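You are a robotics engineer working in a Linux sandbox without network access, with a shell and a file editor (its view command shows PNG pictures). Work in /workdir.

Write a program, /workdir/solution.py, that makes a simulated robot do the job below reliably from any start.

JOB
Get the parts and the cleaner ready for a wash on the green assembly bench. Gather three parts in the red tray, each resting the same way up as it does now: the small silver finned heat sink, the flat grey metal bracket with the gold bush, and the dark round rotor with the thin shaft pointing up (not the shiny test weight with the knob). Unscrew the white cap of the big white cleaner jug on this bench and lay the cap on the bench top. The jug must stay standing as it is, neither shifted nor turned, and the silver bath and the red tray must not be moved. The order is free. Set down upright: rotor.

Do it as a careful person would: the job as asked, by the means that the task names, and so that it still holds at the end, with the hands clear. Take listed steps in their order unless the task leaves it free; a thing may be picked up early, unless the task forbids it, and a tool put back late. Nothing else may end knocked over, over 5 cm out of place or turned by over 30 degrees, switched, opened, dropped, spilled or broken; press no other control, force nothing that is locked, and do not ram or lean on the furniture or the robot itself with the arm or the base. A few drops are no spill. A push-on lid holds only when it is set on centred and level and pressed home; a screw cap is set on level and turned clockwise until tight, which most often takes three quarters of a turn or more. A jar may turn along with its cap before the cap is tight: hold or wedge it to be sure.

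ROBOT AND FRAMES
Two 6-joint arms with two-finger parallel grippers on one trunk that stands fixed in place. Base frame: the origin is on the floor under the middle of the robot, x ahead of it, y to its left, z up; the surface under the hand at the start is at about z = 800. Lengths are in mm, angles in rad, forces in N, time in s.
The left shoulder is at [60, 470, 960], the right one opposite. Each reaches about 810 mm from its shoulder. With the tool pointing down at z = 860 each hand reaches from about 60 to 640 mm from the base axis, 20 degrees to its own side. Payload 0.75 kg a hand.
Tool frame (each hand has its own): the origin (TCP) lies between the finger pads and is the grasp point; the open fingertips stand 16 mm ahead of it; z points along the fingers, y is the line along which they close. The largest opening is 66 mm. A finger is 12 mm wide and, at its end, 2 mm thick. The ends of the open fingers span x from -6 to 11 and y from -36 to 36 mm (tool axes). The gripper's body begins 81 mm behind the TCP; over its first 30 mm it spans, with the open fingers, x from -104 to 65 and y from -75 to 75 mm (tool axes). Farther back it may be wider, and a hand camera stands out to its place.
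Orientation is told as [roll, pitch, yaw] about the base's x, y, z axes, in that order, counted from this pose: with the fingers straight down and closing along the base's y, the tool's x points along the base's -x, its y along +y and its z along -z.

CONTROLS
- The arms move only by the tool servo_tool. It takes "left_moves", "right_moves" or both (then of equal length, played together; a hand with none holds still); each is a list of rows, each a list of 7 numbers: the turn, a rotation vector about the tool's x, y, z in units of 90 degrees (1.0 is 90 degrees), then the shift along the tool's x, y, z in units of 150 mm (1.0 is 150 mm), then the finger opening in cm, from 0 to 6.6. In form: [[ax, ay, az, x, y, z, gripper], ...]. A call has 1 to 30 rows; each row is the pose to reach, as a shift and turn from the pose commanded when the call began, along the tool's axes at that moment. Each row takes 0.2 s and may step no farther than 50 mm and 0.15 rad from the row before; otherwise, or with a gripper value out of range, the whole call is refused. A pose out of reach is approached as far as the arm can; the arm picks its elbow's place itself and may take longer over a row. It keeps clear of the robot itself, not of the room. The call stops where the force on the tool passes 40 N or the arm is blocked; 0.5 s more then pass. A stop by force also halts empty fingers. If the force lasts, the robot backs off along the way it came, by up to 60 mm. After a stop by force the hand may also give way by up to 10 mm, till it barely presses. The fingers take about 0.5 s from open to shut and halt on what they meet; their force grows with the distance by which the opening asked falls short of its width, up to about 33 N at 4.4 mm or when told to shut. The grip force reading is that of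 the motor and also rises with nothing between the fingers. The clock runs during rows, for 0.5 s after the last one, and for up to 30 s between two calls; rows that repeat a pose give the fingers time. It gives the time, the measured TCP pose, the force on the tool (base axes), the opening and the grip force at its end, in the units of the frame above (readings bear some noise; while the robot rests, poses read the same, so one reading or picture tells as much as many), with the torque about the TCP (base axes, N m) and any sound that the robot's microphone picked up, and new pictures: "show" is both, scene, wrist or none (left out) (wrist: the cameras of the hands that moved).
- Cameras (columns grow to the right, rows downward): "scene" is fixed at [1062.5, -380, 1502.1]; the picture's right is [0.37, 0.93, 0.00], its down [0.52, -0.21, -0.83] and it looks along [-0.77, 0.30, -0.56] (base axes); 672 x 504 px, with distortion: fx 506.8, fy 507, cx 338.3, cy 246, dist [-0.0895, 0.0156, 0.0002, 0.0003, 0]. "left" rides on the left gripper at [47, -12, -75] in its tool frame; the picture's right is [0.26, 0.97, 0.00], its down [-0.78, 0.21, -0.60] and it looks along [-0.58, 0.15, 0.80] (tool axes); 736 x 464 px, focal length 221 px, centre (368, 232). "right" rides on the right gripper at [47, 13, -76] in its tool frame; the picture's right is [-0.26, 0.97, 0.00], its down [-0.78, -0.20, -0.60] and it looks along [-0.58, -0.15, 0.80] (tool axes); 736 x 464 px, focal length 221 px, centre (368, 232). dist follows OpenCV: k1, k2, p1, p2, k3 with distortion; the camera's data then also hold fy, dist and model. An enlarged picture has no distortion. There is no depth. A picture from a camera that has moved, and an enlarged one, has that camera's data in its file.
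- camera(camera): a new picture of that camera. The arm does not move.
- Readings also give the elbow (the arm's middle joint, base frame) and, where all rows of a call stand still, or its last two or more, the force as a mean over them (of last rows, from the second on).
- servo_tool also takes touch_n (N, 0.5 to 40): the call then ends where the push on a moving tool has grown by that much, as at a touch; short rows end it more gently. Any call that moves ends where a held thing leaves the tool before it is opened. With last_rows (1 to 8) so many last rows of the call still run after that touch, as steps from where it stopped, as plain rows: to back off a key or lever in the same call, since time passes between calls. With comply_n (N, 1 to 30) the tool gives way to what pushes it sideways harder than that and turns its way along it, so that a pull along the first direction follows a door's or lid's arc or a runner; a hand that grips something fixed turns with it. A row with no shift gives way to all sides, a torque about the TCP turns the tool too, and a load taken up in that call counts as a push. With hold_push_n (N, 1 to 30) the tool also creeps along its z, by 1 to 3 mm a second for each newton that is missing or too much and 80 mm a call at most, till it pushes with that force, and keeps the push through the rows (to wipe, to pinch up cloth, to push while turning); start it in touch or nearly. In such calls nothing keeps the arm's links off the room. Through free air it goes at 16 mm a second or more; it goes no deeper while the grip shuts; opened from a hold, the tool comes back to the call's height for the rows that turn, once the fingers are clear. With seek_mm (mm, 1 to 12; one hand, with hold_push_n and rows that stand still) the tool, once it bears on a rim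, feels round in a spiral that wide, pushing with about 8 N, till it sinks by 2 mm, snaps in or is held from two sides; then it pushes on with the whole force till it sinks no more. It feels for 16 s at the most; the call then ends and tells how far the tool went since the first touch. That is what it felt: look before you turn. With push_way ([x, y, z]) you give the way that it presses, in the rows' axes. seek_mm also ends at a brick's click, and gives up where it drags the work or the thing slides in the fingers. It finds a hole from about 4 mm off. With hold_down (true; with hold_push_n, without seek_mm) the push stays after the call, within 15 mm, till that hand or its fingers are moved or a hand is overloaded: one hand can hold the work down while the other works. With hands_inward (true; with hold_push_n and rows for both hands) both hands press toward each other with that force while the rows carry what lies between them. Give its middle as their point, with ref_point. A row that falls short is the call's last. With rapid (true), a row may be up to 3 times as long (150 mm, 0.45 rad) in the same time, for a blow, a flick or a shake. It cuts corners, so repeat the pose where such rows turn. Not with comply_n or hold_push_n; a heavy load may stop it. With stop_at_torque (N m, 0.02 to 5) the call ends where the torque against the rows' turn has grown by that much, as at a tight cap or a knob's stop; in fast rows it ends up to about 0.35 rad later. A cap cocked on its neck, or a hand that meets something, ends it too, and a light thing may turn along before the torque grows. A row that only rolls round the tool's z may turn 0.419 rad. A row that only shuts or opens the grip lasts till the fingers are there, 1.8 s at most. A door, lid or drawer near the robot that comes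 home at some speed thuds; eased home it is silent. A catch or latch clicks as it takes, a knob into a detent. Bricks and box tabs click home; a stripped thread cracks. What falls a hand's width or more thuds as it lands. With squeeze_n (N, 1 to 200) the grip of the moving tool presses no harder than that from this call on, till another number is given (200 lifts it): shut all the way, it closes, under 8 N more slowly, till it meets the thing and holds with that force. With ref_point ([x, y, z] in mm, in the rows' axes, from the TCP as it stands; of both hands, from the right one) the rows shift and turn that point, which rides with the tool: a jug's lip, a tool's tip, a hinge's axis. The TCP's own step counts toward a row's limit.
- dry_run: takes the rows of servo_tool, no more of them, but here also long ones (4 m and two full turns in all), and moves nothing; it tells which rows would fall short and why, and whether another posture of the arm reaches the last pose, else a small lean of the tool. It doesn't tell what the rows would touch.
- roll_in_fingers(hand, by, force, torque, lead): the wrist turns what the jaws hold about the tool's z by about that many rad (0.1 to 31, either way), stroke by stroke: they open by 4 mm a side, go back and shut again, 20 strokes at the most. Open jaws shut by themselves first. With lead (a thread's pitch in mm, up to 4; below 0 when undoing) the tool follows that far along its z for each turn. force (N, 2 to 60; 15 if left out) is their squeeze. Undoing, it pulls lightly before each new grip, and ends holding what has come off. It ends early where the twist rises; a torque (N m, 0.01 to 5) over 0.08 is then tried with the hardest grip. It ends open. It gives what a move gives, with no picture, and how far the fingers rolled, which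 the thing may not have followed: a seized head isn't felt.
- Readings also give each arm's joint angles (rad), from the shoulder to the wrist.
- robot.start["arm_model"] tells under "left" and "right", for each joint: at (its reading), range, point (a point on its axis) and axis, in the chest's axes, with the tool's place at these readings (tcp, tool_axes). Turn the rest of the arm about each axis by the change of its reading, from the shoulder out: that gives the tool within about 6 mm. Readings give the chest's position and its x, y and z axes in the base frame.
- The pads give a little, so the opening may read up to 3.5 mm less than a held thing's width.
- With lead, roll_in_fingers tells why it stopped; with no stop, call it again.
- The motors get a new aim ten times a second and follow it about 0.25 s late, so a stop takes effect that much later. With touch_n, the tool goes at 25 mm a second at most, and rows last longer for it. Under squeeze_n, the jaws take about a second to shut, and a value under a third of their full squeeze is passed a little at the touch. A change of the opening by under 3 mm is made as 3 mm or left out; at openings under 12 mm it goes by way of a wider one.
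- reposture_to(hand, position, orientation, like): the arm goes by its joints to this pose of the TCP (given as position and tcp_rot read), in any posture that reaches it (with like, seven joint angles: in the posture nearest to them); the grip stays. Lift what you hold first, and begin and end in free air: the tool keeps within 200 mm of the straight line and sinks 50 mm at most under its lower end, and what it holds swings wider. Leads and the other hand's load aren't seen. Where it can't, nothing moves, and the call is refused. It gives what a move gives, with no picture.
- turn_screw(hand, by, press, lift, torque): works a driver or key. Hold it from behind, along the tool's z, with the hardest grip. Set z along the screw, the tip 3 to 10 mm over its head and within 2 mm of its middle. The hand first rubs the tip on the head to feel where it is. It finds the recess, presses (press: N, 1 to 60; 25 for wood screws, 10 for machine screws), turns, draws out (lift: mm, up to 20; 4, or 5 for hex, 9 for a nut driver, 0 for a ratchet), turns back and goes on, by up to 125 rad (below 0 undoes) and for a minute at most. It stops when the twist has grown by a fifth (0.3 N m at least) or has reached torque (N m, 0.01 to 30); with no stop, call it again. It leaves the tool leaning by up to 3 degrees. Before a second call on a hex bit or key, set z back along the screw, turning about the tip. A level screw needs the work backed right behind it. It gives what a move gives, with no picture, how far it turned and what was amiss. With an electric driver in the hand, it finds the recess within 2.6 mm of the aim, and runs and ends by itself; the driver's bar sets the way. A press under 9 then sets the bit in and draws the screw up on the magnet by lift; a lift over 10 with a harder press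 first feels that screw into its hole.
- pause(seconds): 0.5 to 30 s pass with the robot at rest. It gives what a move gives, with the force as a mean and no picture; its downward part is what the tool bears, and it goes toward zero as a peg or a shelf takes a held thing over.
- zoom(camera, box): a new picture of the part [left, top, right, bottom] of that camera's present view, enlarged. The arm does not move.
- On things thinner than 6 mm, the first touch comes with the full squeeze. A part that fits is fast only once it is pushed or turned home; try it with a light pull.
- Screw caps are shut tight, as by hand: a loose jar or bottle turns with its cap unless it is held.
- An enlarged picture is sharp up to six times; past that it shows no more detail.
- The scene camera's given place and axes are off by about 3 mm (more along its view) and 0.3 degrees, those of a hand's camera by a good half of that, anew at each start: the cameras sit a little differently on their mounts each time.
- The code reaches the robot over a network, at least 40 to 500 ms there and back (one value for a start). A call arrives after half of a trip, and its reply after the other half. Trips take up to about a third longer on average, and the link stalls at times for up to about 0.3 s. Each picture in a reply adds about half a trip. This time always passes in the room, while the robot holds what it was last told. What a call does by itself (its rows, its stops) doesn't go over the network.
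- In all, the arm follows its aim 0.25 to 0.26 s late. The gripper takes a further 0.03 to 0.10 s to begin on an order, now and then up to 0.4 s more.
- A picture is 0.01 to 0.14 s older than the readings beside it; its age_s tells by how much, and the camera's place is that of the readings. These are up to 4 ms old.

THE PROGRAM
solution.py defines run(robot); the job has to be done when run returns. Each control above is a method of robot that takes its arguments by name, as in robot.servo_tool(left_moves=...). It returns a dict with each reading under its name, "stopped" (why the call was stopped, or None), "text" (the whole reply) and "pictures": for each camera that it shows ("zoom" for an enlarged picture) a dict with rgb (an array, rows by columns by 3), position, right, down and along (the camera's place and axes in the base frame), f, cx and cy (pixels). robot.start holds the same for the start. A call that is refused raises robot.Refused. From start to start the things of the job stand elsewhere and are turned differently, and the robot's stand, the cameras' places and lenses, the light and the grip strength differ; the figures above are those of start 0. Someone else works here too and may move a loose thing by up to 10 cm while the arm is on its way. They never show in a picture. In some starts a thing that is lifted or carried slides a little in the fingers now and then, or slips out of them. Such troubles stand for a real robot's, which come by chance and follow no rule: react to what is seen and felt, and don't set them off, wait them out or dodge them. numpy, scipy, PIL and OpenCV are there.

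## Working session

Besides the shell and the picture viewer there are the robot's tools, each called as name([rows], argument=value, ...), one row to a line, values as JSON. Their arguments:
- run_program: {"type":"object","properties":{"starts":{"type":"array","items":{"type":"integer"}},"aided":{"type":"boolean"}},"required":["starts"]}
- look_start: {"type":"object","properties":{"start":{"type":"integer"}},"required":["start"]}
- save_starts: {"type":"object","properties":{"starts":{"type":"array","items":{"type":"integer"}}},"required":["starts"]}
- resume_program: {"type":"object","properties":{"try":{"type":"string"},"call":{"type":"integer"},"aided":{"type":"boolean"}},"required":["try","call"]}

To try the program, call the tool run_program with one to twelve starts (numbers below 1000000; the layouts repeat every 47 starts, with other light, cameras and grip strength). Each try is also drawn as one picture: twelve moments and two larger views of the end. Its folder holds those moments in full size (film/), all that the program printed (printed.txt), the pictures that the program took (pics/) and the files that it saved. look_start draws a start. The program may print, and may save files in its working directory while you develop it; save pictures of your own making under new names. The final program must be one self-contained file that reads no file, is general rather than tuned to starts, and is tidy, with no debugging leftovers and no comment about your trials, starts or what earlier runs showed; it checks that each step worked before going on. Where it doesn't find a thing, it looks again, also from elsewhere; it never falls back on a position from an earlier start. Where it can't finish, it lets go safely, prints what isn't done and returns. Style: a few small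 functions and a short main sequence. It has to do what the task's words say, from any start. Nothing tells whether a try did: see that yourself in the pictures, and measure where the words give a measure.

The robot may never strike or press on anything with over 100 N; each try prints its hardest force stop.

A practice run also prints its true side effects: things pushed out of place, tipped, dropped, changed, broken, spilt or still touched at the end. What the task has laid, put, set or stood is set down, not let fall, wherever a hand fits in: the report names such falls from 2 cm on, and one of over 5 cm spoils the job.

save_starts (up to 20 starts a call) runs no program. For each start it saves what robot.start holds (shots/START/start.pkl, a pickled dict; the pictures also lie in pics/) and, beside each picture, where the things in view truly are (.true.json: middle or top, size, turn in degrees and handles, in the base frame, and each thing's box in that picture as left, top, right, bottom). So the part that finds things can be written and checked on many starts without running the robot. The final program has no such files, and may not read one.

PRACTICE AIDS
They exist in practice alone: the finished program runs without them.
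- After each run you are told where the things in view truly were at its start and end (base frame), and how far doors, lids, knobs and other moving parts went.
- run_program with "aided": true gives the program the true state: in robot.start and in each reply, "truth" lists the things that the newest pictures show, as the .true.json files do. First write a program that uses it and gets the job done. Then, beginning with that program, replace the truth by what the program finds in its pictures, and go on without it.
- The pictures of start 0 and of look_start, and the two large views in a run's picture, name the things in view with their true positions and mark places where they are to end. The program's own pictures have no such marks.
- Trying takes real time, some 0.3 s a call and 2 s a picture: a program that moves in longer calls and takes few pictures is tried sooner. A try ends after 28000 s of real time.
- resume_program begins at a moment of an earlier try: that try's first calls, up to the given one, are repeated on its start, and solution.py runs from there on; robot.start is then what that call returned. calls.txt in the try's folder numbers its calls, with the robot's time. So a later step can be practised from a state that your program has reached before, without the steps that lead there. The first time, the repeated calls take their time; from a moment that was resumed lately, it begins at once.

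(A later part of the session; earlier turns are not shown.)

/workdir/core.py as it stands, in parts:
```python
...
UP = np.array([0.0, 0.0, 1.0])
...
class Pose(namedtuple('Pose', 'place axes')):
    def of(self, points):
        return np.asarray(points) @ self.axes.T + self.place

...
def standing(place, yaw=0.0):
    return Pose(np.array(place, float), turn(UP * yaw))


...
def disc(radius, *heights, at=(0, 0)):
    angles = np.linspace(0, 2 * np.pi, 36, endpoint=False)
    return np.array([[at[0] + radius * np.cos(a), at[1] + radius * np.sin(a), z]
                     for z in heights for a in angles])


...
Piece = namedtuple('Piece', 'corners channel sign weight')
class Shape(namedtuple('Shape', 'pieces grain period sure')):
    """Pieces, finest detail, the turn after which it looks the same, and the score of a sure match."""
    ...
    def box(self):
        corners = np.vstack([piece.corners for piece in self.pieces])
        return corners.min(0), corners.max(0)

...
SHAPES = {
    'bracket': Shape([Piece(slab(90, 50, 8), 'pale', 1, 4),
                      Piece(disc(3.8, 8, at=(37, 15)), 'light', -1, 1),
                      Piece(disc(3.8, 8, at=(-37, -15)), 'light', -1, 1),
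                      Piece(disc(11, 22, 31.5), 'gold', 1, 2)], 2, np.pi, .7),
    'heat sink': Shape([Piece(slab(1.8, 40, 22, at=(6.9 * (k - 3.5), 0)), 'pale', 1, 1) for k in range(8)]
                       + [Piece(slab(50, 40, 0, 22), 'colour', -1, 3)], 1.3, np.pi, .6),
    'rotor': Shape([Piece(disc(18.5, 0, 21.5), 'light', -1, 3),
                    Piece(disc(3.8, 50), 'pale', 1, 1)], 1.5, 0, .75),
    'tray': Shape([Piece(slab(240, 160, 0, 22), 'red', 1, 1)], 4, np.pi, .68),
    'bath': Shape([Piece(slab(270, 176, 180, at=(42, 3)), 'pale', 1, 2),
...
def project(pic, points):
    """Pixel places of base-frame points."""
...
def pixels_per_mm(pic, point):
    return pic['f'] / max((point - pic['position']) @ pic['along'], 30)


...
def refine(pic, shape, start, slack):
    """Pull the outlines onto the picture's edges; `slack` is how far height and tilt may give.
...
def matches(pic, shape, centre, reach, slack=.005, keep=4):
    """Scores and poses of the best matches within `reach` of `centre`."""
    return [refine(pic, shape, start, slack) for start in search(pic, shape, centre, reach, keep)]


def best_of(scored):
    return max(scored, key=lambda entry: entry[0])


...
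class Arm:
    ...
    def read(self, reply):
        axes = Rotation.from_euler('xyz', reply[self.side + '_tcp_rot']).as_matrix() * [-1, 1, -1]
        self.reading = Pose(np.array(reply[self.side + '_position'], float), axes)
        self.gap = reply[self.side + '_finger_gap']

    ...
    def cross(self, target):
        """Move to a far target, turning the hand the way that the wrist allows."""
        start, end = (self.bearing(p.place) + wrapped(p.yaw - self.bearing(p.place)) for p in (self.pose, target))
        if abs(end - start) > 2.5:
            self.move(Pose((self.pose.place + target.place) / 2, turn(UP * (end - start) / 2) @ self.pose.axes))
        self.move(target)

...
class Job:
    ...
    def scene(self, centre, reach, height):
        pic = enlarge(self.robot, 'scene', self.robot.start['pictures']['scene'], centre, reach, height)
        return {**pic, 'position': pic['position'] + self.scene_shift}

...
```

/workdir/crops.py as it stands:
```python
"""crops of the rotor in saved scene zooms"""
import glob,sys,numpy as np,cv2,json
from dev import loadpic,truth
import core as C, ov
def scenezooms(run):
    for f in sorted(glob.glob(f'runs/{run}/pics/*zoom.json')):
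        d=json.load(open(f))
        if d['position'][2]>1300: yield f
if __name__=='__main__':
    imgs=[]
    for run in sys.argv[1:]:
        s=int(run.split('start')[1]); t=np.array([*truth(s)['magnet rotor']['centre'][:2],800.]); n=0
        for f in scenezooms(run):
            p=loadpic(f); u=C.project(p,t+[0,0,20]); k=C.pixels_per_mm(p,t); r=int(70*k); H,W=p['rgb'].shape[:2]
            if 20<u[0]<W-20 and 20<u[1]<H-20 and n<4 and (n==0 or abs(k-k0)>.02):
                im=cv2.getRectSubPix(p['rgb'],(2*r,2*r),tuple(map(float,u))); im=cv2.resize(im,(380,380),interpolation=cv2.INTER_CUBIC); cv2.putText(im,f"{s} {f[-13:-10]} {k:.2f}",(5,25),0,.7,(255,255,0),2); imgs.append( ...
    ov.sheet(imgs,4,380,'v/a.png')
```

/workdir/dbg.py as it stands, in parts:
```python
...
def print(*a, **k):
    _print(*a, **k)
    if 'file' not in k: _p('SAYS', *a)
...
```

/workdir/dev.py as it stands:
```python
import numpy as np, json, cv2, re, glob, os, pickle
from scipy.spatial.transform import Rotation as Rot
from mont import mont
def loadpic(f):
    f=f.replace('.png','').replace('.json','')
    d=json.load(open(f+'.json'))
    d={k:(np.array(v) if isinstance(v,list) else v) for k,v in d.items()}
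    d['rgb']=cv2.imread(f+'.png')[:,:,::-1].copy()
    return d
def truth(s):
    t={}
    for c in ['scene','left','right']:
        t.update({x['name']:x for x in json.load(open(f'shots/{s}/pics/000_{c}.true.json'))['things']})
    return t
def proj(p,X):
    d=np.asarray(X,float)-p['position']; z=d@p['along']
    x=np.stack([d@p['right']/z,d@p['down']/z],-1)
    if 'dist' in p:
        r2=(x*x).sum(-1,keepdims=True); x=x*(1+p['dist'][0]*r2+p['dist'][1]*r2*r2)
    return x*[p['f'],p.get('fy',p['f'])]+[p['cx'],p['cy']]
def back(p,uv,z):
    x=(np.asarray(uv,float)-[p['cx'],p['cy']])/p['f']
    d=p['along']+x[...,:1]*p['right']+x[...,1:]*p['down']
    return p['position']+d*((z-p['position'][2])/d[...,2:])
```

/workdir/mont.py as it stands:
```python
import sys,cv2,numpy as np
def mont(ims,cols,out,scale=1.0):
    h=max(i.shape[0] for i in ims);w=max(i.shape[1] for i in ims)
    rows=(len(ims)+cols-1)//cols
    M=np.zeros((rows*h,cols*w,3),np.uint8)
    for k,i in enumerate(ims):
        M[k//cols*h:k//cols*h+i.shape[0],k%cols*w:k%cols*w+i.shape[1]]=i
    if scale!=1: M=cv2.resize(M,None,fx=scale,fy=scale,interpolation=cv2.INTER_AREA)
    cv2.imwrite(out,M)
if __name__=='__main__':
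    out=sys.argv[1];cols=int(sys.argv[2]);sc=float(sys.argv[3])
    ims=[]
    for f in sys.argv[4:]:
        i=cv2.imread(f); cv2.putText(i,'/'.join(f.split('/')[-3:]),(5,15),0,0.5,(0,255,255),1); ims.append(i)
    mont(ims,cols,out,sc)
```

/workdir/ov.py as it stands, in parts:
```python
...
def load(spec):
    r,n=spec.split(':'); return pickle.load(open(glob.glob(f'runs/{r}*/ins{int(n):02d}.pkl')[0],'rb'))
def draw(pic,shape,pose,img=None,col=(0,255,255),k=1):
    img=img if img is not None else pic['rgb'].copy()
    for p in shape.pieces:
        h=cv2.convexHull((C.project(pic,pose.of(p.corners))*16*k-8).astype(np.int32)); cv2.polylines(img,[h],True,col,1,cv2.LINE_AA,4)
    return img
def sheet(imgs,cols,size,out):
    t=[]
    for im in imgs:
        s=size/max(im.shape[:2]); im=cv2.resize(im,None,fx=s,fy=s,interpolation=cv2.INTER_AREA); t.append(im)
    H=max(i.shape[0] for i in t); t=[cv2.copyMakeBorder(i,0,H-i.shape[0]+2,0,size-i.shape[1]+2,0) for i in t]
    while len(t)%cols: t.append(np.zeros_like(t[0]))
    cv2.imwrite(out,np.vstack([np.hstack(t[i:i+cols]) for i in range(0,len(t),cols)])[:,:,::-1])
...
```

View /workdir/v/a.png

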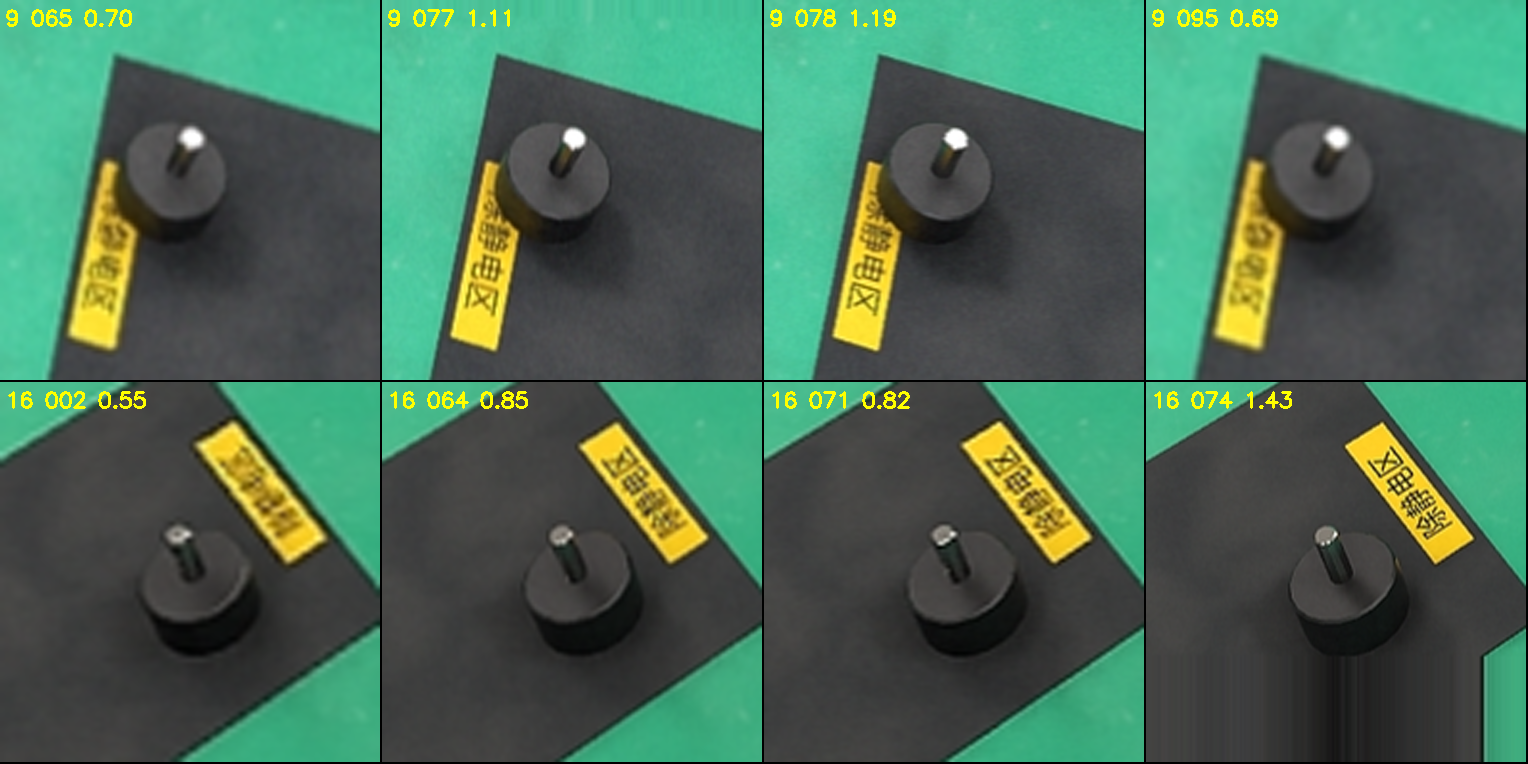

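```bash
cd /workdir; cat > cal.py <<'E'
import glob,pickle,numpy as np,cv2,ov
import core as C
from core import *
np.set_printoptions(suppress=True,precision=1,linewidth=200)
D=[]
for f in sorted(glob.glob('runs/01[358]*/ins*.pkl')):
    d=pickle.load(open(f,'rb'))
    if d['name']=='rotor' and d['seen'] is not None and d['truth']['magnet rotor']['tilt']==0 and abs(d['seen'][0][2]-802)<8:
        p=d['pic']; sc,q=best_of(matches(p,SHAPES['rotor'],d['guess'][0],40,.07,2))
        if sc>.6 and len(D)<16: D.append([f[5:16]+f[-6:-4],p,q])
print(len(D))
g=dict(bz=21,b0=0.,tr=17.6,tz=22,sr=4.,sz=49.3,pr=3.4)
def mk(g):
    return [Piece(np.vstack([disc(18.4,g['b0'],g['bz']),disc(g['tr'],g['tz'])]),'light',-1,3),Piece(disc(18.4,g['bz']),'light',0,2),
            Piece(disc(g['sr'],g['tz']+3,g['sz']),'light',0,1),Piece(disc(g['pr'],50),'pale',0,.5)]
def ev(g):
    sh=Shape(mk(g),.8,0,.7); R=[refine(p,sh,q,.07) for _,p,q in D]; return np.mean([r[0] for r in R]),R
for it in range(2):
    for k in g:
        res=[(ev({**g,k:g[k]+dv})[0],g[k]+dv) for dv in ([-1,-.5,0,.5,1] if it==0 else [-.3,0,.3])]
        g[k]=round(max(res)[1],2); print(k,[round(r[0],3) for r in res],g[k],flush=True)
    for d,r in zip(D,ev(g)[1]): d[2]=r[1]
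imgs=[]
for (n,p,q),r in zip(D,ev(g)[1]):
    print(n,round(r[0],2),np.degrees(np.cross(q.axes[:,2],UP))[:2])
    u=project(p,q.of([0,0,25])); k=pixels_per_mm(p,q.place); im=ov.draw(p,Shape(mk(g),1,0,0),q); imgs.append(cv2.getRectSubPix(im,(int(75*k),)*2,tuple(map(float,u))))
ov.sheet(imgs[:12],4,390,'v/a.png')
E
time python cal.py
```

```text
16
bz [np.float64(0.721), np.float64(0.725), np.float64(0.739), np.float64(0.754), np.float64(0.776)] 22
b0 [np.float64(0.774), np.float64(0.774), np.float64(0.776), np.float64(0.773), np.float64(0.766)] 0.0
tr [np.float64(0.776), np.float64(0.776), np.float64(0.776), np.float64(0.776), np.float64(0.777)] 18.6
tz [np.float64(0.779), np.float64(0.778), np.float64(0.777), np.float64(0.775), np.float64(0.773)] 21
sr [np.float64(0.767), np.float64(0.781), np.float64(0.779), np.float64(0.771), np.float64(0.733)] 3.5
sz [np.float64(0.779), np.float64(0.78), np.float64(0.781), np.float64(0.779), np.float64(0.777)] 49.3
pr [np.float64(0.771), np.float64(0.78), np.float64(0.781), np.float64(0.78), np.float64(0.772)] 3.4
bz [np.float64(0.775), np.float64(0.781), np.float64(0.783)] 22.3
b0 [np.float64(0.781), np.float64(0.783), np.float64(0.784)] 0.3
tr [np.float64(0.782), np.float64(0.784), np.float64(0.784)] 18.9
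tz [np.float64(0.783), np.float64(0.784), np.float64(0.784)] 21
sr [np.float64(0.781), np.float64(0.784), np.float64(0.783)] 3.5
sz [np.float64(0.784), np.float64(0.784), np.float64(0.784)] 49.6
pr [np.float64(0.784), np.float64(0.784), np.float64(0.785)] 3.7
013_start3/06 0.84 [-1. -1.]
013_start3/07 0.84 [ 1.9 -1.1]
013_start3/11 0.85 [-0.7  0.5]
013_start3/12 0.76 [ 2.5 -0.7]
015_start0/09 0.9 [0.1 1.6]
015_start0/11 0.91 [2.  1.4]
015_start3/07 0.84 [-0.8 -0.6]
015_start3/09 0.79 [2.4 0.5]
018_start3/11 0.85 [-1.4  1.6]
018_start3/12 0.81 [ 2.6 -2.5]
018_start3/13 0.71 [ 2.6 -1.4]
018_start3/16 0.68 [-3.7  2.4]
018_start7/11 0.67 [-1.4  1.2]
018_start7/12 0.66 [ 2.5 -5.8]
018_start9/14 0.69 [-0.5  0.4]
018_start9/15 0.78 [ 1.6 -3.8]
real	1m3.070s
user	0m57.456s
sys	0m5.037s
```

View /workdir/v/a.png

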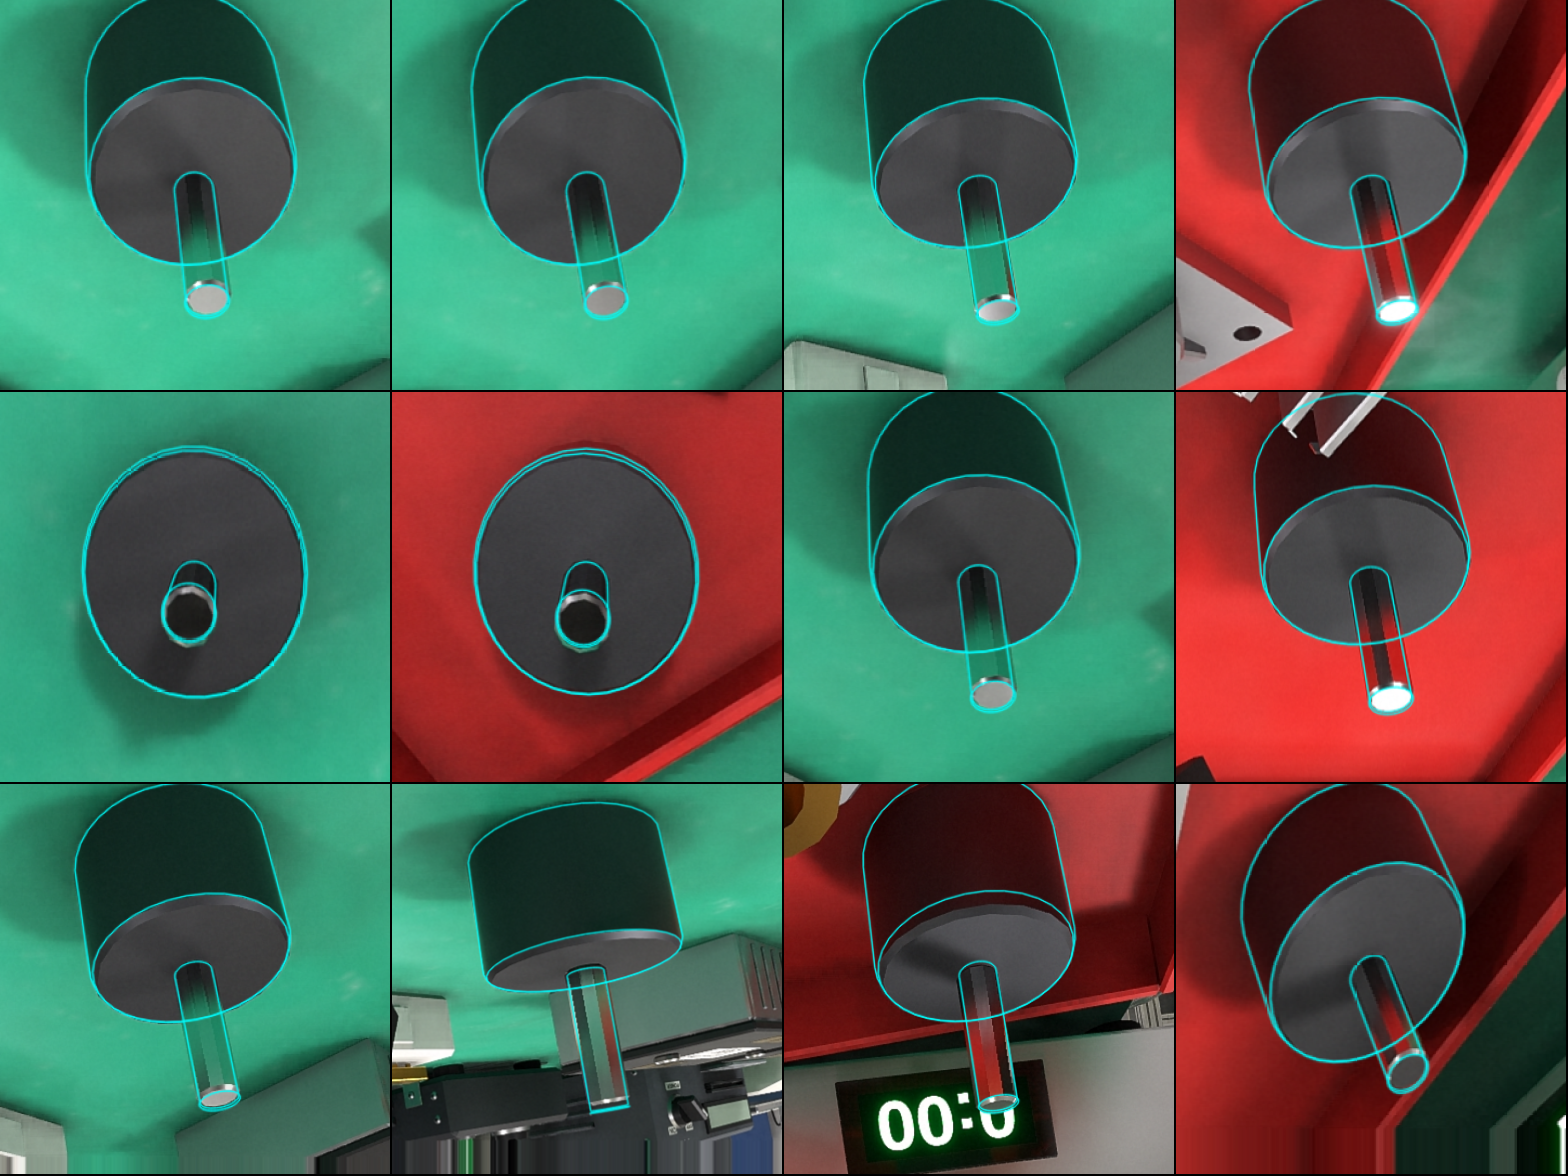

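```bash
cd /workdir; sed -i "s/^g=dict.*/g=dict(bz=23,b0=0.5,tr=17.5,tz=24,sr=3.7,sz=49.5,pr=3.5)/; s/round(r\[0\],3) for r in res/float(round(r[0],3)) for r in res/; s/for (n,p,q),r in zip(D,ev(g)\[1\]):/for (n,p,q),r in zip(D,ev(g)[1]):\n    q=r[1]/" cal.py; python cal.py | cut -c1-80 | tr '\n' ';'
```

```text
16;bz [0.77, 0.78, 0.782, 0.779, 0.777] 23;b0 [0.776, 0.779, 0.782, 0.783, 0.782] 1.0;tr [0.782, 0.782, 0.783, 0.785, 0.788] 18.5;tz [0.783, 0.787, 0.788, 0.781, 0.764] 24;sr [0.772, 0.783, 0.788, 0.785, 0.77] 3.7;sz [0.786, 0.788, 0.788, 0.787, 0.787] 49.5;pr [0.784, 0.786, 0.788, 0.788, 0.784] 3.5;bz [0.781, 0.786, 0.787] 23.3;b0 [0.786, 0.787, 0.787] 1.0;tr [0.786, 0.787, 0.789] 18.8;tz [0.79, 0.789, 0.788] 23.7;sr [0.789, 0.79, 0.79] 3.7;sz [0.79, 0.79, 0.791] 49.8;pr [0.79, 0.791, 0.791] 3.5;013_start3/06 0.84 [-0.5 -1. ];013_start3/07 0.84 [ 2.2 -1.6];013_start3/11 0.84 [-0.3 -0.1];013_start3/12 0.76 [ 3.2 -1.1];015_start0/09 0.9 [-0.2  1.2];015_start0/11 0.91 [1.8 1.4];015_start3/07 0.84 [-0.2 -0.7];015_start3/09 0.78 [ 2.9 -0.4];018_start3/11 0.85 [-0.6  1.3];018_start3/12 0.84 [ 3.3 -2.5];018_start3/13 0.76 [ 6.3 -1.1];018_start3/16 0.73 [-4.1  2.3];018_start7/11 0.67 [-1.1  1. ];018_start7/12 0.64 [ 1.3 -3.5];018_start9/14 0.67 [-0.5 -0.1];018_start9/15 0.78 [ 3.4 -6.6];
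```

```bash
cd /workdir; cat > t11.py <<'E'
import sys,glob,numpy as np
from dev import loadpic,truth
from core import *
from crops import scenezooms
V={
'A':Shape([Piece(disc(18.5,.5,23),'light',-1,3),Piece(disc(18.4,23),'light',0,2),Piece(disc(3.7,26,49.6),'light',0,1),Piece(disc(3.5,50),'pale',1,1)],1.5,0,.7),
'B':Shape([Piece(disc(18.5,.5,23),'light',-1,2),Piece(disc(18.4,23),'light',0,3),Piece(disc(3.7,26,49.6),'light',0,.7),Piece(disc(3.5,50),'pale',1,1.3)],1.5,0,.7),
'C':Shape([Piece(disc(18.5,.5,23),'light',-1,3),Piece(disc(18.4,23),'pale',1,2),Piece(disc(3.5,50),'pale',1,1)],1.5,0,.7),
'D':Shape([Piece(disc(18.5,.5,23),'light',-1,2),Piece(disc(18.4,23),'pale',0,2),Piece(disc(3.5,50),'pale',1,1)],1.5,0,.7),
}
P=[(s,loadpic(f'shots/{s}/pics/000_scene')) for s in (0,5,7,9,15,16,27,29,32)]
for s in (7,9,16):
    t=np.array([*truth(s)['magnet rotor']['centre'][:2],820.]); ks=[]
    for f in scenezooms(f'018_start{s}'):
        p=loadpic(f); u=project(p,t); k=round(pixels_per_mm(p,t),1)
        if 20<u[0]<p['rgb'].shape[1]-20 and 20<u[1]<p['rgb'].shape[0]-30 and k not in ks and len(ks)<2 and k>.6: ks.append(k); P.append((s,p))
for n in sys.argv[1]:
    out=[]
    for s,p in P:
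        t=truth(s)['magnet rotor']['centre']
        C=matches(p,V[n],np.array([510,-235,800.]),390,keep=8)
        d=[np.linalg.norm(q.place[:2]-t[:2]) for _,q in C]
        g=[(sc,k) for k,((sc,q),dd) in enumerate(zip(C,d)) if dd<15]; b=max(sc for (sc,q),dd in zip(C,d) if dd>=15)
        out.append(f"{s}:"+(f"{max(g)[0]:.2f}k{max(g)[1]}" if g else 'MISS')+f"/{b:.2f}")
    print(n,' '.join(out))
E
python t11.py AB & python t11.py CD; wait
```

```text
C 0:0.78k0/0.61 5:0.59k0/0.62 7:0.71k0/0.64 9:0.50k1/0.69 15:0.67k1/0.69 16:0.61k0/0.62 27:0.69k1/0.64 29:0.78k0/0.66 32:0.66k0/0.57 7:0.81k0/0.51 7:0.80k0/0.59 9:0.60k1/0.68 9:0.57k0/0.37 16:0.64k0/0.61 16:0.65k0/0.65
D 0:0.87k0/0.77 5:0.89k0/0.70 7:0.82k0/0.66 9:0.58k1/0.68 15:0.75k0/0.68 16:0.69k1/0.72 27:0.77k0/0.71 29:0.88k0/0.66 32:0.84k0/0.65 7:0.84k0/0.67 7:0.81k0/0.71 9:0.65k1/0.68 9:0.63k1/0.47 16:0.72k0/0.66 16:0.70k2/0.70
A 0:0.90k0/0.74 5:0.85k0/0.68 7:0.82k0/0.73 9:0.54k5/0.64 15:0.73k0/0.65 16:0.68k0/0.70 27:0.75k0/0.69 29:0.87k0/0.69 32:0.84k0/0.65 7:0.84k0/0.68 7:0.82k0/0.68 9:0.64k3/0.62 9:0.45k5/0.48 16:0.70k0/0.63 16:0.69k2/0.66
B 0:0.90k0/0.76 5:0.85k0/0.69 7:0.84k0/0.72 9:0.65k0/0.63 15:0.77k0/0.75 16:0.74k0/0.71 27:0.78k0/0.71 29:0.87k0/0.66 32:0.85k0/0.66 7:0.85k0/0.69 7:0.84k0/0.71 9:0.72k0/0.60 9:0.71k0/0.51 16:0.76k0/0.66 16:0.75k0/0.68
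```

```bash
cd /workdir; python - <<'E'
s=open('core.py').read()
a=s.index("    'rotor': Shape("); b=s.index("    'tray': Shape(")
s=s[:a]+"""    'rotor': Shape([Piece(disc(18.5, .5, 23), 'light', -1, 2), Piece(disc(18.4, 23), 'light', 0, 3),
                    Piece(disc(3.7, 26, 49.6), 'light', 0, .7), Piece(disc(3.5, 50), 'pale', 1, 1.3)], 1.5, 0, .8),
"""+s[b:]
open('core.py','w').write(s)
E
cat > exp4.py <<'E'

def run(robot):
    import pickle
    job=Job(robot); out=[]; T={t['name']:t for t in robot.start['truth']}
    TN={'heat sink':'heat sink','bracket':'bracket','rotor':'magnet rotor','tray':'tray'}
    middle=job.right.cells.mean(0); wide=job.scene(middle,400,50)
    for name in TN:
        sh=SHAPES[name]; t=np.array([*T[TN[name]]['centre'][:2],800.])
        C=sorted(matches(wide,sh,middle,390,keep=6),key=lambda e:-e[0])
        good=[c for c in C if np.linalg.norm(c[1].place[:2]-t[:2])<20]
        bad=[c for c in C if np.linalg.norm(c[1].place[:2]-t[:2])>=20][:dict(rotor=3,tray=0).get(name,1)]
        for ok,(sc,q) in [(True,good[0] if good else (0,standing(t)))]+[(False,b) for b in bad]:
            place=np.array([*q.place[:2],800.])
            out.append(dict(name=name,ok=ok,coarse=sc,place=place,pic=job.scene(place,sh.radius+60,sh.box[1][2])))
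    pickle.dump(dict(wide=wide,out=out),open('tight.pkl','wb'))
E
cat core.py exp4.py > solution.py
```

```text
(no output)
```

run_program(starts=[1,8,9,14,15,16,22,27,32], aided=true)

```text
start 1: the program ran to its end; ended at 11 s after 10 calls; force stops 0; side effects: none; picture: runs/020_start1/film.png
truly, at the start (base frame, mm): heat sink middle [483.0, -299.0, 811.0], turned 101.0 degrees; tray middle [438.0, 43.0, 811.0], turned 124.0 degrees; bracket middle [640.0, -258.0, 811.0], turned -2.0 degrees; magnet rotor middle [611.0, -44.0, 825.0], turned -99.0 degrees; cleaner jug middle [449.0, 352.0, 997.0], turned 0.0 degrees; assembly bench top top [704.0, 550.0, 800.0], turned -90.0 degrees; cleaner jug cap middle [404.0, 352.0, 1108.0], turned 0.0 degrees; ultrasonic bath middle [445.0, 355.0, 890.0], turned 0.0 degrees
truly, at the end (base frame, mm): heat sink middle [483.0, -299.0, 811.0], turned 101.0 degrees; tray middle [438.0, 43.0, 811.0], turned 124.0 degrees; bracket middle [640.0, -258.0, 811.0], turned -2.0 degrees; magnet rotor middle [611.0, -44.0, 825.0], turned -99.0 degrees; cleaner jug middle [449.0, 352.0, 997.0], turned 0.0 degrees; assembly bench top top [704.0, 550.0, 800.0], turned -90.0 degrees; cleaner jug cap middle [404.0, 352.0, 1108.0], turned 0.0 degrees; ultrasonic bath middle [445.0, 355.0, 890.0], turned 0.0 degrees

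start 8: the program ran to its end; ended at 10 s after 10 calls; force stops 0; side effects: none; picture: runs/020_start8/film.png
truly, at the start (base frame, mm): heat sink middle [357.0, -506.0, 811.0], turned 121.0 degrees; tray middle [349.0, -113.0, 811.0], turned -132.0 degrees; bracket middle [557.0, -457.0, 811.0], turned 75.0 degrees; magnet rotor middle [572.0, -302.0, 825.0], turned 29.0 degrees; cleaner jug middle [349.0, 154.0, 997.0], turned 0.0 degrees; cleaner jug cap middle [304.0, 154.0, 1108.0], turned 0.0 degrees; bracket bush middle [557.0, -457.0, 823.0], slid to 0.0 (shut 0.0, open 8.0); ultrasonic bath middle [345.0, 158.0, 890.0], turned 0.0 degrees; cover middle [549.0, 523.0, 805.0], turned -89.0 degrees; loaded housing middle [545.0, 381.0, 811.0], turned -90.0 degrees; circuit board middle [545.0, 381.0, 810.0], turned -90.0 degrees
truly, at the end (base frame, mm): heat sink middle [357.0, -506.0, 811.0], turned 121.0 degrees; tray middle [349.0, -113.0, 811.0], turned -132.0 degrees; bracket middle [557.0, -457.0, 811.0], turned 75.0 degrees; magnet rotor middle [572.0, -302.0, 825.0], turned 29.0 degrees; cleaner jug middle [349.0, 154.0, 997.0], turned 0.0 degrees; cleaner jug cap middle [304.0, 154.0, 1108.0], turned 0.0 degrees; bracket bush middle [557.0, -457.0, 823.0], slid to 0.0 (shut 0.0, open 8.0); ultrasonic bath middle [345.0, 158.0, 890.0], turned 0.0 degrees; cover middle [549.0, 523.0, 805.0], turned -89.0 degrees; loaded housing middle [545.0, 381.0, 811.0], turned -90.0 degrees; circuit board middle [545.0, 381.0, 810.0], turned -90.0 degrees
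truly, parts that move: bracket bush slides from 0 (shut) to 8 (open) mm: 0 at the start, 0 to 0 on the way, 0 at the end

start 9: the program ran to its end; ended at 8 s after 9 calls; force stops 0; side effects: none; picture: runs/020_start9/film.png
truly, at the start (base frame, mm): heat sink middle [578.0, -320.0, 811.0], turned 88.0 degrees; tray middle [507.0, 18.0, 811.0], turned -140.0 degrees; bracket middle [667.0, -349.0, 811.0], turned 53.0 degrees; magnet rotor middle [737.0, -191.0, 825.0], turned 38.0 degrees; cleaner jug middle [499.0, 288.0, 997.0], turned 0.0 degrees; assembly bench top top [754.0, 500.0, 800.0], turned -90.0 degrees; cleaner jug cap middle [454.0, 288.0, 1108.0], turned 0.0 degrees; ultrasonic bath middle [495.0, 292.0, 890.0], turned 0.0 degrees
truly, at the end (base frame, mm): heat sink middle [578.0, -320.0, 811.0], turned 88.0 degrees; tray middle [507.0, 18.0, 811.0], turned -140.0 degrees; bracket middle [667.0, -349.0, 811.0], turned 53.0 degrees; magnet rotor middle [737.0, -191.0, 825.0], turned 38.0 degrees; cleaner jug middle [499.0, 288.0, 997.0], turned 0.0 degrees; assembly bench top top [754.0, 500.0, 800.0], turned -90.0 degrees; cleaner jug cap middle [454.0, 288.0, 1108.0], turned 0.0 degrees; ultrasonic bath middle [495.0, 292.0, 890.0], turned 0.0 degrees

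start 14: the program ran to its end; ended at 5 s after 10 calls; force stops 0; side effects: none; picture: runs/020_start14/film.png
truly, at the start (base frame, mm): heat sink middle [367.0, -470.0, 811.0], turned 23.0 degrees; tray middle [394.0, -84.0, 811.0], turned 79.0 degrees; bracket middle [597.0, -309.0, 811.0], turned -3.0 degrees; magnet rotor middle [607.0, -170.0, 825.0], turned -162.0 degrees; cleaner jug middle [399.0, 204.0, 997.0], turned 0.0 degrees; assembly bench top top [654.0, 400.0, 800.0], turned -90.0 degrees; cleaner jug cap middle [354.0, 205.0, 1108.0], turned 0.0 degrees; ultrasonic bath middle [395.0, 208.0, 890.0], turned 0.0 degrees
truly, at the end (base frame, mm): heat sink middle [367.0, -470.0, 811.0], turned 23.0 degrees; tray middle [394.0, -84.0, 811.0], turned 79.0 degrees; bracket middle [597.0, -309.0, 811.0], turned -3.0 degrees; magnet rotor middle [607.0, -170.0, 825.0], turned -162.0 degrees; cleaner jug middle [399.0, 204.0, 997.0], turned 0.0 degrees; assembly bench top top [654.0, 400.0, 800.0], turned -90.0 degrees; cleaner jug cap middle [354.0, 205.0, 1108.0], turned 0.0 degrees; ultrasonic bath middle [395.0, 208.0, 890.0], turned 0.0 degrees

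start 15: the program ran to its end; ended at 5 s after 10 calls; force stops 0; side effects: none; picture: runs/020_start15/film.png
truly, at the start (base frame, mm): heat sink middle [431.0, -363.0, 811.0], turned 83.0 degrees; tray middle [417.0, -60.0, 811.0], turned -168.0 degrees; bracket middle [532.0, -279.0, 811.0], turned 9.0 degrees; magnet rotor middle [642.0, -212.0, 825.0], turned -162.0 degrees; cleaner jug middle [399.0, 292.0, 997.0], turned 0.0 degrees; assembly bench top top [654.0, 400.0, 800.0], turned -90.0 degrees; cleaner jug cap middle [354.0, 292.0, 1108.0], turned 0.0 degrees; ultrasonic bath middle [395.0, 296.0, 890.0], turned 0.0 degrees
truly, at the end (base frame, mm): heat sink middle [431.0, -363.0, 811.0], turned 83.0 degrees; tray middle [417.0, -60.0, 811.0], turned -168.0 degrees; bracket middle [532.0, -279.0, 811.0], turned 9.0 degrees; magnet rotor middle [642.0, -212.0, 825.0], turned -162.0 degrees; cleaner jug middle [399.0, 292.0, 997.0], turned 0.0 degrees; assembly bench top top [654.0, 400.0, 800.0], turned -90.0 degrees; cleaner jug cap middle [354.0, 292.0, 1108.0], turned 0.0 degrees; ultrasonic bath middle [395.0, 296.0, 890.0], turned 0.0 degrees

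start 16: the program ran to its end; ended at 6 s after 10 calls; force stops 0; side effects: none; picture: runs/020_start16/film.png
truly, at the start (base frame, mm): heat sink middle [381.0, -295.0, 811.0], turned -144.0 degrees; tray middle [454.0, 36.0, 811.0], turned -148.0 degrees; bracket middle [519.0, -276.0, 811.0], turned -95.0 degrees; magnet rotor middle [711.0, -137.0, 825.0], turned 14.0 degrees; cleaner jug middle [449.0, 341.0, 997.0], turned 0.0 degrees; assembly bench top top [704.0, 550.0, 800.0], turned -90.0 degrees; cleaner jug cap middle [404.0, 341.0, 1108.0], turned 0.0 degrees; ultrasonic bath middle [445.0, 345.0, 890.0], turned 0.0 degrees; bracket bush middle [519.0, -276.0, 823.0], slid to 0.0 (shut 0.0, open 8.0)
truly, at the end (base frame, mm): heat sink middle [381.0, -295.0, 811.0], turned -144.0 degrees; tray middle [454.0, 36.0, 811.0], turned -148.0 degrees; bracket middle [519.0, -276.0, 811.0], turned -95.0 degrees; magnet rotor middle [711.0, -137.0, 825.0], turned 14.0 degrees; cleaner jug middle [449.0, 341.0, 997.0], turned 0.0 degrees; assembly bench top top [704.0, 550.0, 800.0], turned -90.0 degrees; cleaner jug cap middle [404.0, 341.0, 1108.0], turned 0.0 degrees; ultrasonic bath middle [445.0, 345.0, 890.0], turned 0.0 degrees; bracket bush middle [519.0, -276.0, 823.0], slid to 0.0 (shut 0.0, open 8.0)
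truly, parts that move: bracket bush slides from 0 (shut) to 8 (open) mm: 0 at the start, 0 to 0 on the way, 0 at the end

start 22: the program ran to its end; ended at 9 s after 10 calls; force stops 0; side effects: none; picture: runs/020_start22/film.png
truly, at the start (base frame, mm): heat sink middle [329.0, -318.0, 811.0], turned 22.0 degrees; tray middle [416.0, -33.0, 811.0], turned -20.0 degrees; bracket middle [559.0, -433.0, 811.0], turned -143.0 degrees; magnet rotor middle [489.0, -218.0, 825.0], turned -7.0 degrees; cleaner jug middle [399.0, 183.0, 997.0], turned 0.0 degrees; assembly bench top top [654.0, 400.0, 800.0], turned -90.0 degrees; cleaner jug cap middle [354.0, 183.0, 1108.0], turned 0.0 degrees; ultrasonic bath middle [395.0, 186.0, 890.0], turned 0.0 degrees; bracket bush middle [559.0, -433.0, 823.0], slid to 0.0 (shut 0.0, open 8.0)
truly, at the end (base frame, mm): heat sink middle [329.0, -318.0, 811.0], turned 22.0 degrees; tray middle [416.0, -33.0, 811.0], turned -20.0 degrees; bracket middle [559.0, -433.0, 811.0], turned -143.0 degrees; magnet rotor middle [489.0, -218.0, 825.0], turned -7.0 degrees; cleaner jug middle [399.0, 183.0, 997.0], turned 0.0 degrees; assembly bench top top [654.0, 400.0, 800.0], turned -90.0 degrees; cleaner jug cap middle [354.0, 183.0, 1108.0], turned 0.0 degrees; ultrasonic bath middle [395.0, 186.0, 890.0], turned 0.0 degrees; bracket bush middle [559.0, -433.0, 823.0], slid to 0.0 (shut 0.0, open 8.0)
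truly, parts that move: bracket bush slides from 0 (shut) to 8 (open) mm: 0 at the start, 0 to 0 on the way, 0 at the end

start 27: the program ran to its end; ended at 6 s after 10 calls; force stops 0; side effects: none; picture: runs/020_start27/film.png
truly, at the start (base frame, mm): heat sink middle [417.0, -362.0, 811.0], turned 27.0 degrees; tray middle [489.0, 11.0, 811.0], turned 180.0 degrees; bracket middle [540.0, -386.0, 811.0], turned 63.0 degrees; magnet rotor middle [692.0, -389.0, 825.0], turned 134.0 degrees; cleaner jug middle [449.0, 229.0, 997.0], turned 0.0 degrees; assembly bench top top [704.0, 350.0, 800.0], turned -90.0 degrees; cleaner jug cap middle [404.0, 229.0, 1108.0], turned 0.0 degrees; ultrasonic bath middle [445.0, 233.0, 890.0], turned 0.0 degrees; bracket bush middle [540.0, -386.0, 823.0], slid to 0.0 (shut 0.0, open 8.0)
truly, at the end (base frame, mm): heat sink middle [417.0, -362.0, 811.0], turned 27.0 degrees; tray middle [489.0, 11.0, 811.0], turned 180.0 degrees; bracket middle [540.0, -386.0, 811.0], turned 63.0 degrees; magnet rotor middle [692.0, -389.0, 825.0], turned 134.0 degrees; cleaner jug middle [449.0, 229.0, 997.0], turned 0.0 degrees; assembly bench top top [704.0, 350.0, 800.0], turned -90.0 degrees; cleaner jug cap middle [404.0, 229.0, 1108.0], turned 0.0 degrees; ultrasonic bath middle [445.0, 233.0, 890.0], turned 0.0 degrees; bracket bush middle [540.0, -386.0, 823.0], slid to 0.0 (shut 0.0, open 8.0)
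truly, parts that move: bracket bush slides from 0 (shut) to 8 (open) mm: 0 at the start, 0 to 0 on the way, 0 at the end

start 32: the program ran to its end; ended at 6 s after 10 calls; force stops 0; side effects: none; picture: runs/020_start32/film.png
truly, at the start (base frame, mm): heat sink middle [394.0, -286.0, 811.0], turned 138.0 degrees; tray middle [451.0, -38.0, 811.0], turned 80.0 degrees; bracket middle [595.0, -194.0, 811.0], turned 94.0 degrees; magnet rotor middle [698.0, -237.0, 825.0], turned -100.0 degrees; cleaner jug middle [399.0, 284.0, 997.0], turned 0.0 degrees; assembly bench top top [654.0, 400.0, 800.0], turned -90.0 degrees; cleaner jug cap middle [354.0, 284.0, 1108.0], turned 0.0 degrees; ultrasonic bath middle [395.0, 288.0, 890.0], turned 0.0 degrees; ultrasonic bath timer knob middle [429.0, 191.0, 832.0], turned to 0.0 degrees (shut 0.0, open 270.0)
truly, at the end (base frame, mm): heat sink middle [394.0, -286.0, 811.0], turned 138.0 degrees; tray middle [451.0, -38.0, 811.0], turned 80.0 degrees; bracket middle [595.0, -194.0, 811.0], turned 94.0 degrees; magnet rotor middle [698.0, -237.0, 825.0], turned -100.0 degrees; cleaner jug middle [399.0, 284.0, 997.0], turned 0.0 degrees; assembly bench top top [654.0, 400.0, 800.0], turned -90.0 degrees; cleaner jug cap middle [354.0, 284.0, 1108.0], turned 0.0 degrees; ultrasonic bath middle [395.0, 288.0, 890.0], turned 0.0 degrees; ultrasonic bath timer knob middle [429.0, 191.0, 832.0], turned to 0.0 degrees (shut 0.0, open 270.0)
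truly, parts that move: ultrasonic bath timer knob turns from 0 (shut) to 270 (open) degrees: 0 at the start, 0 to 0 on the way, 0 at the end
```

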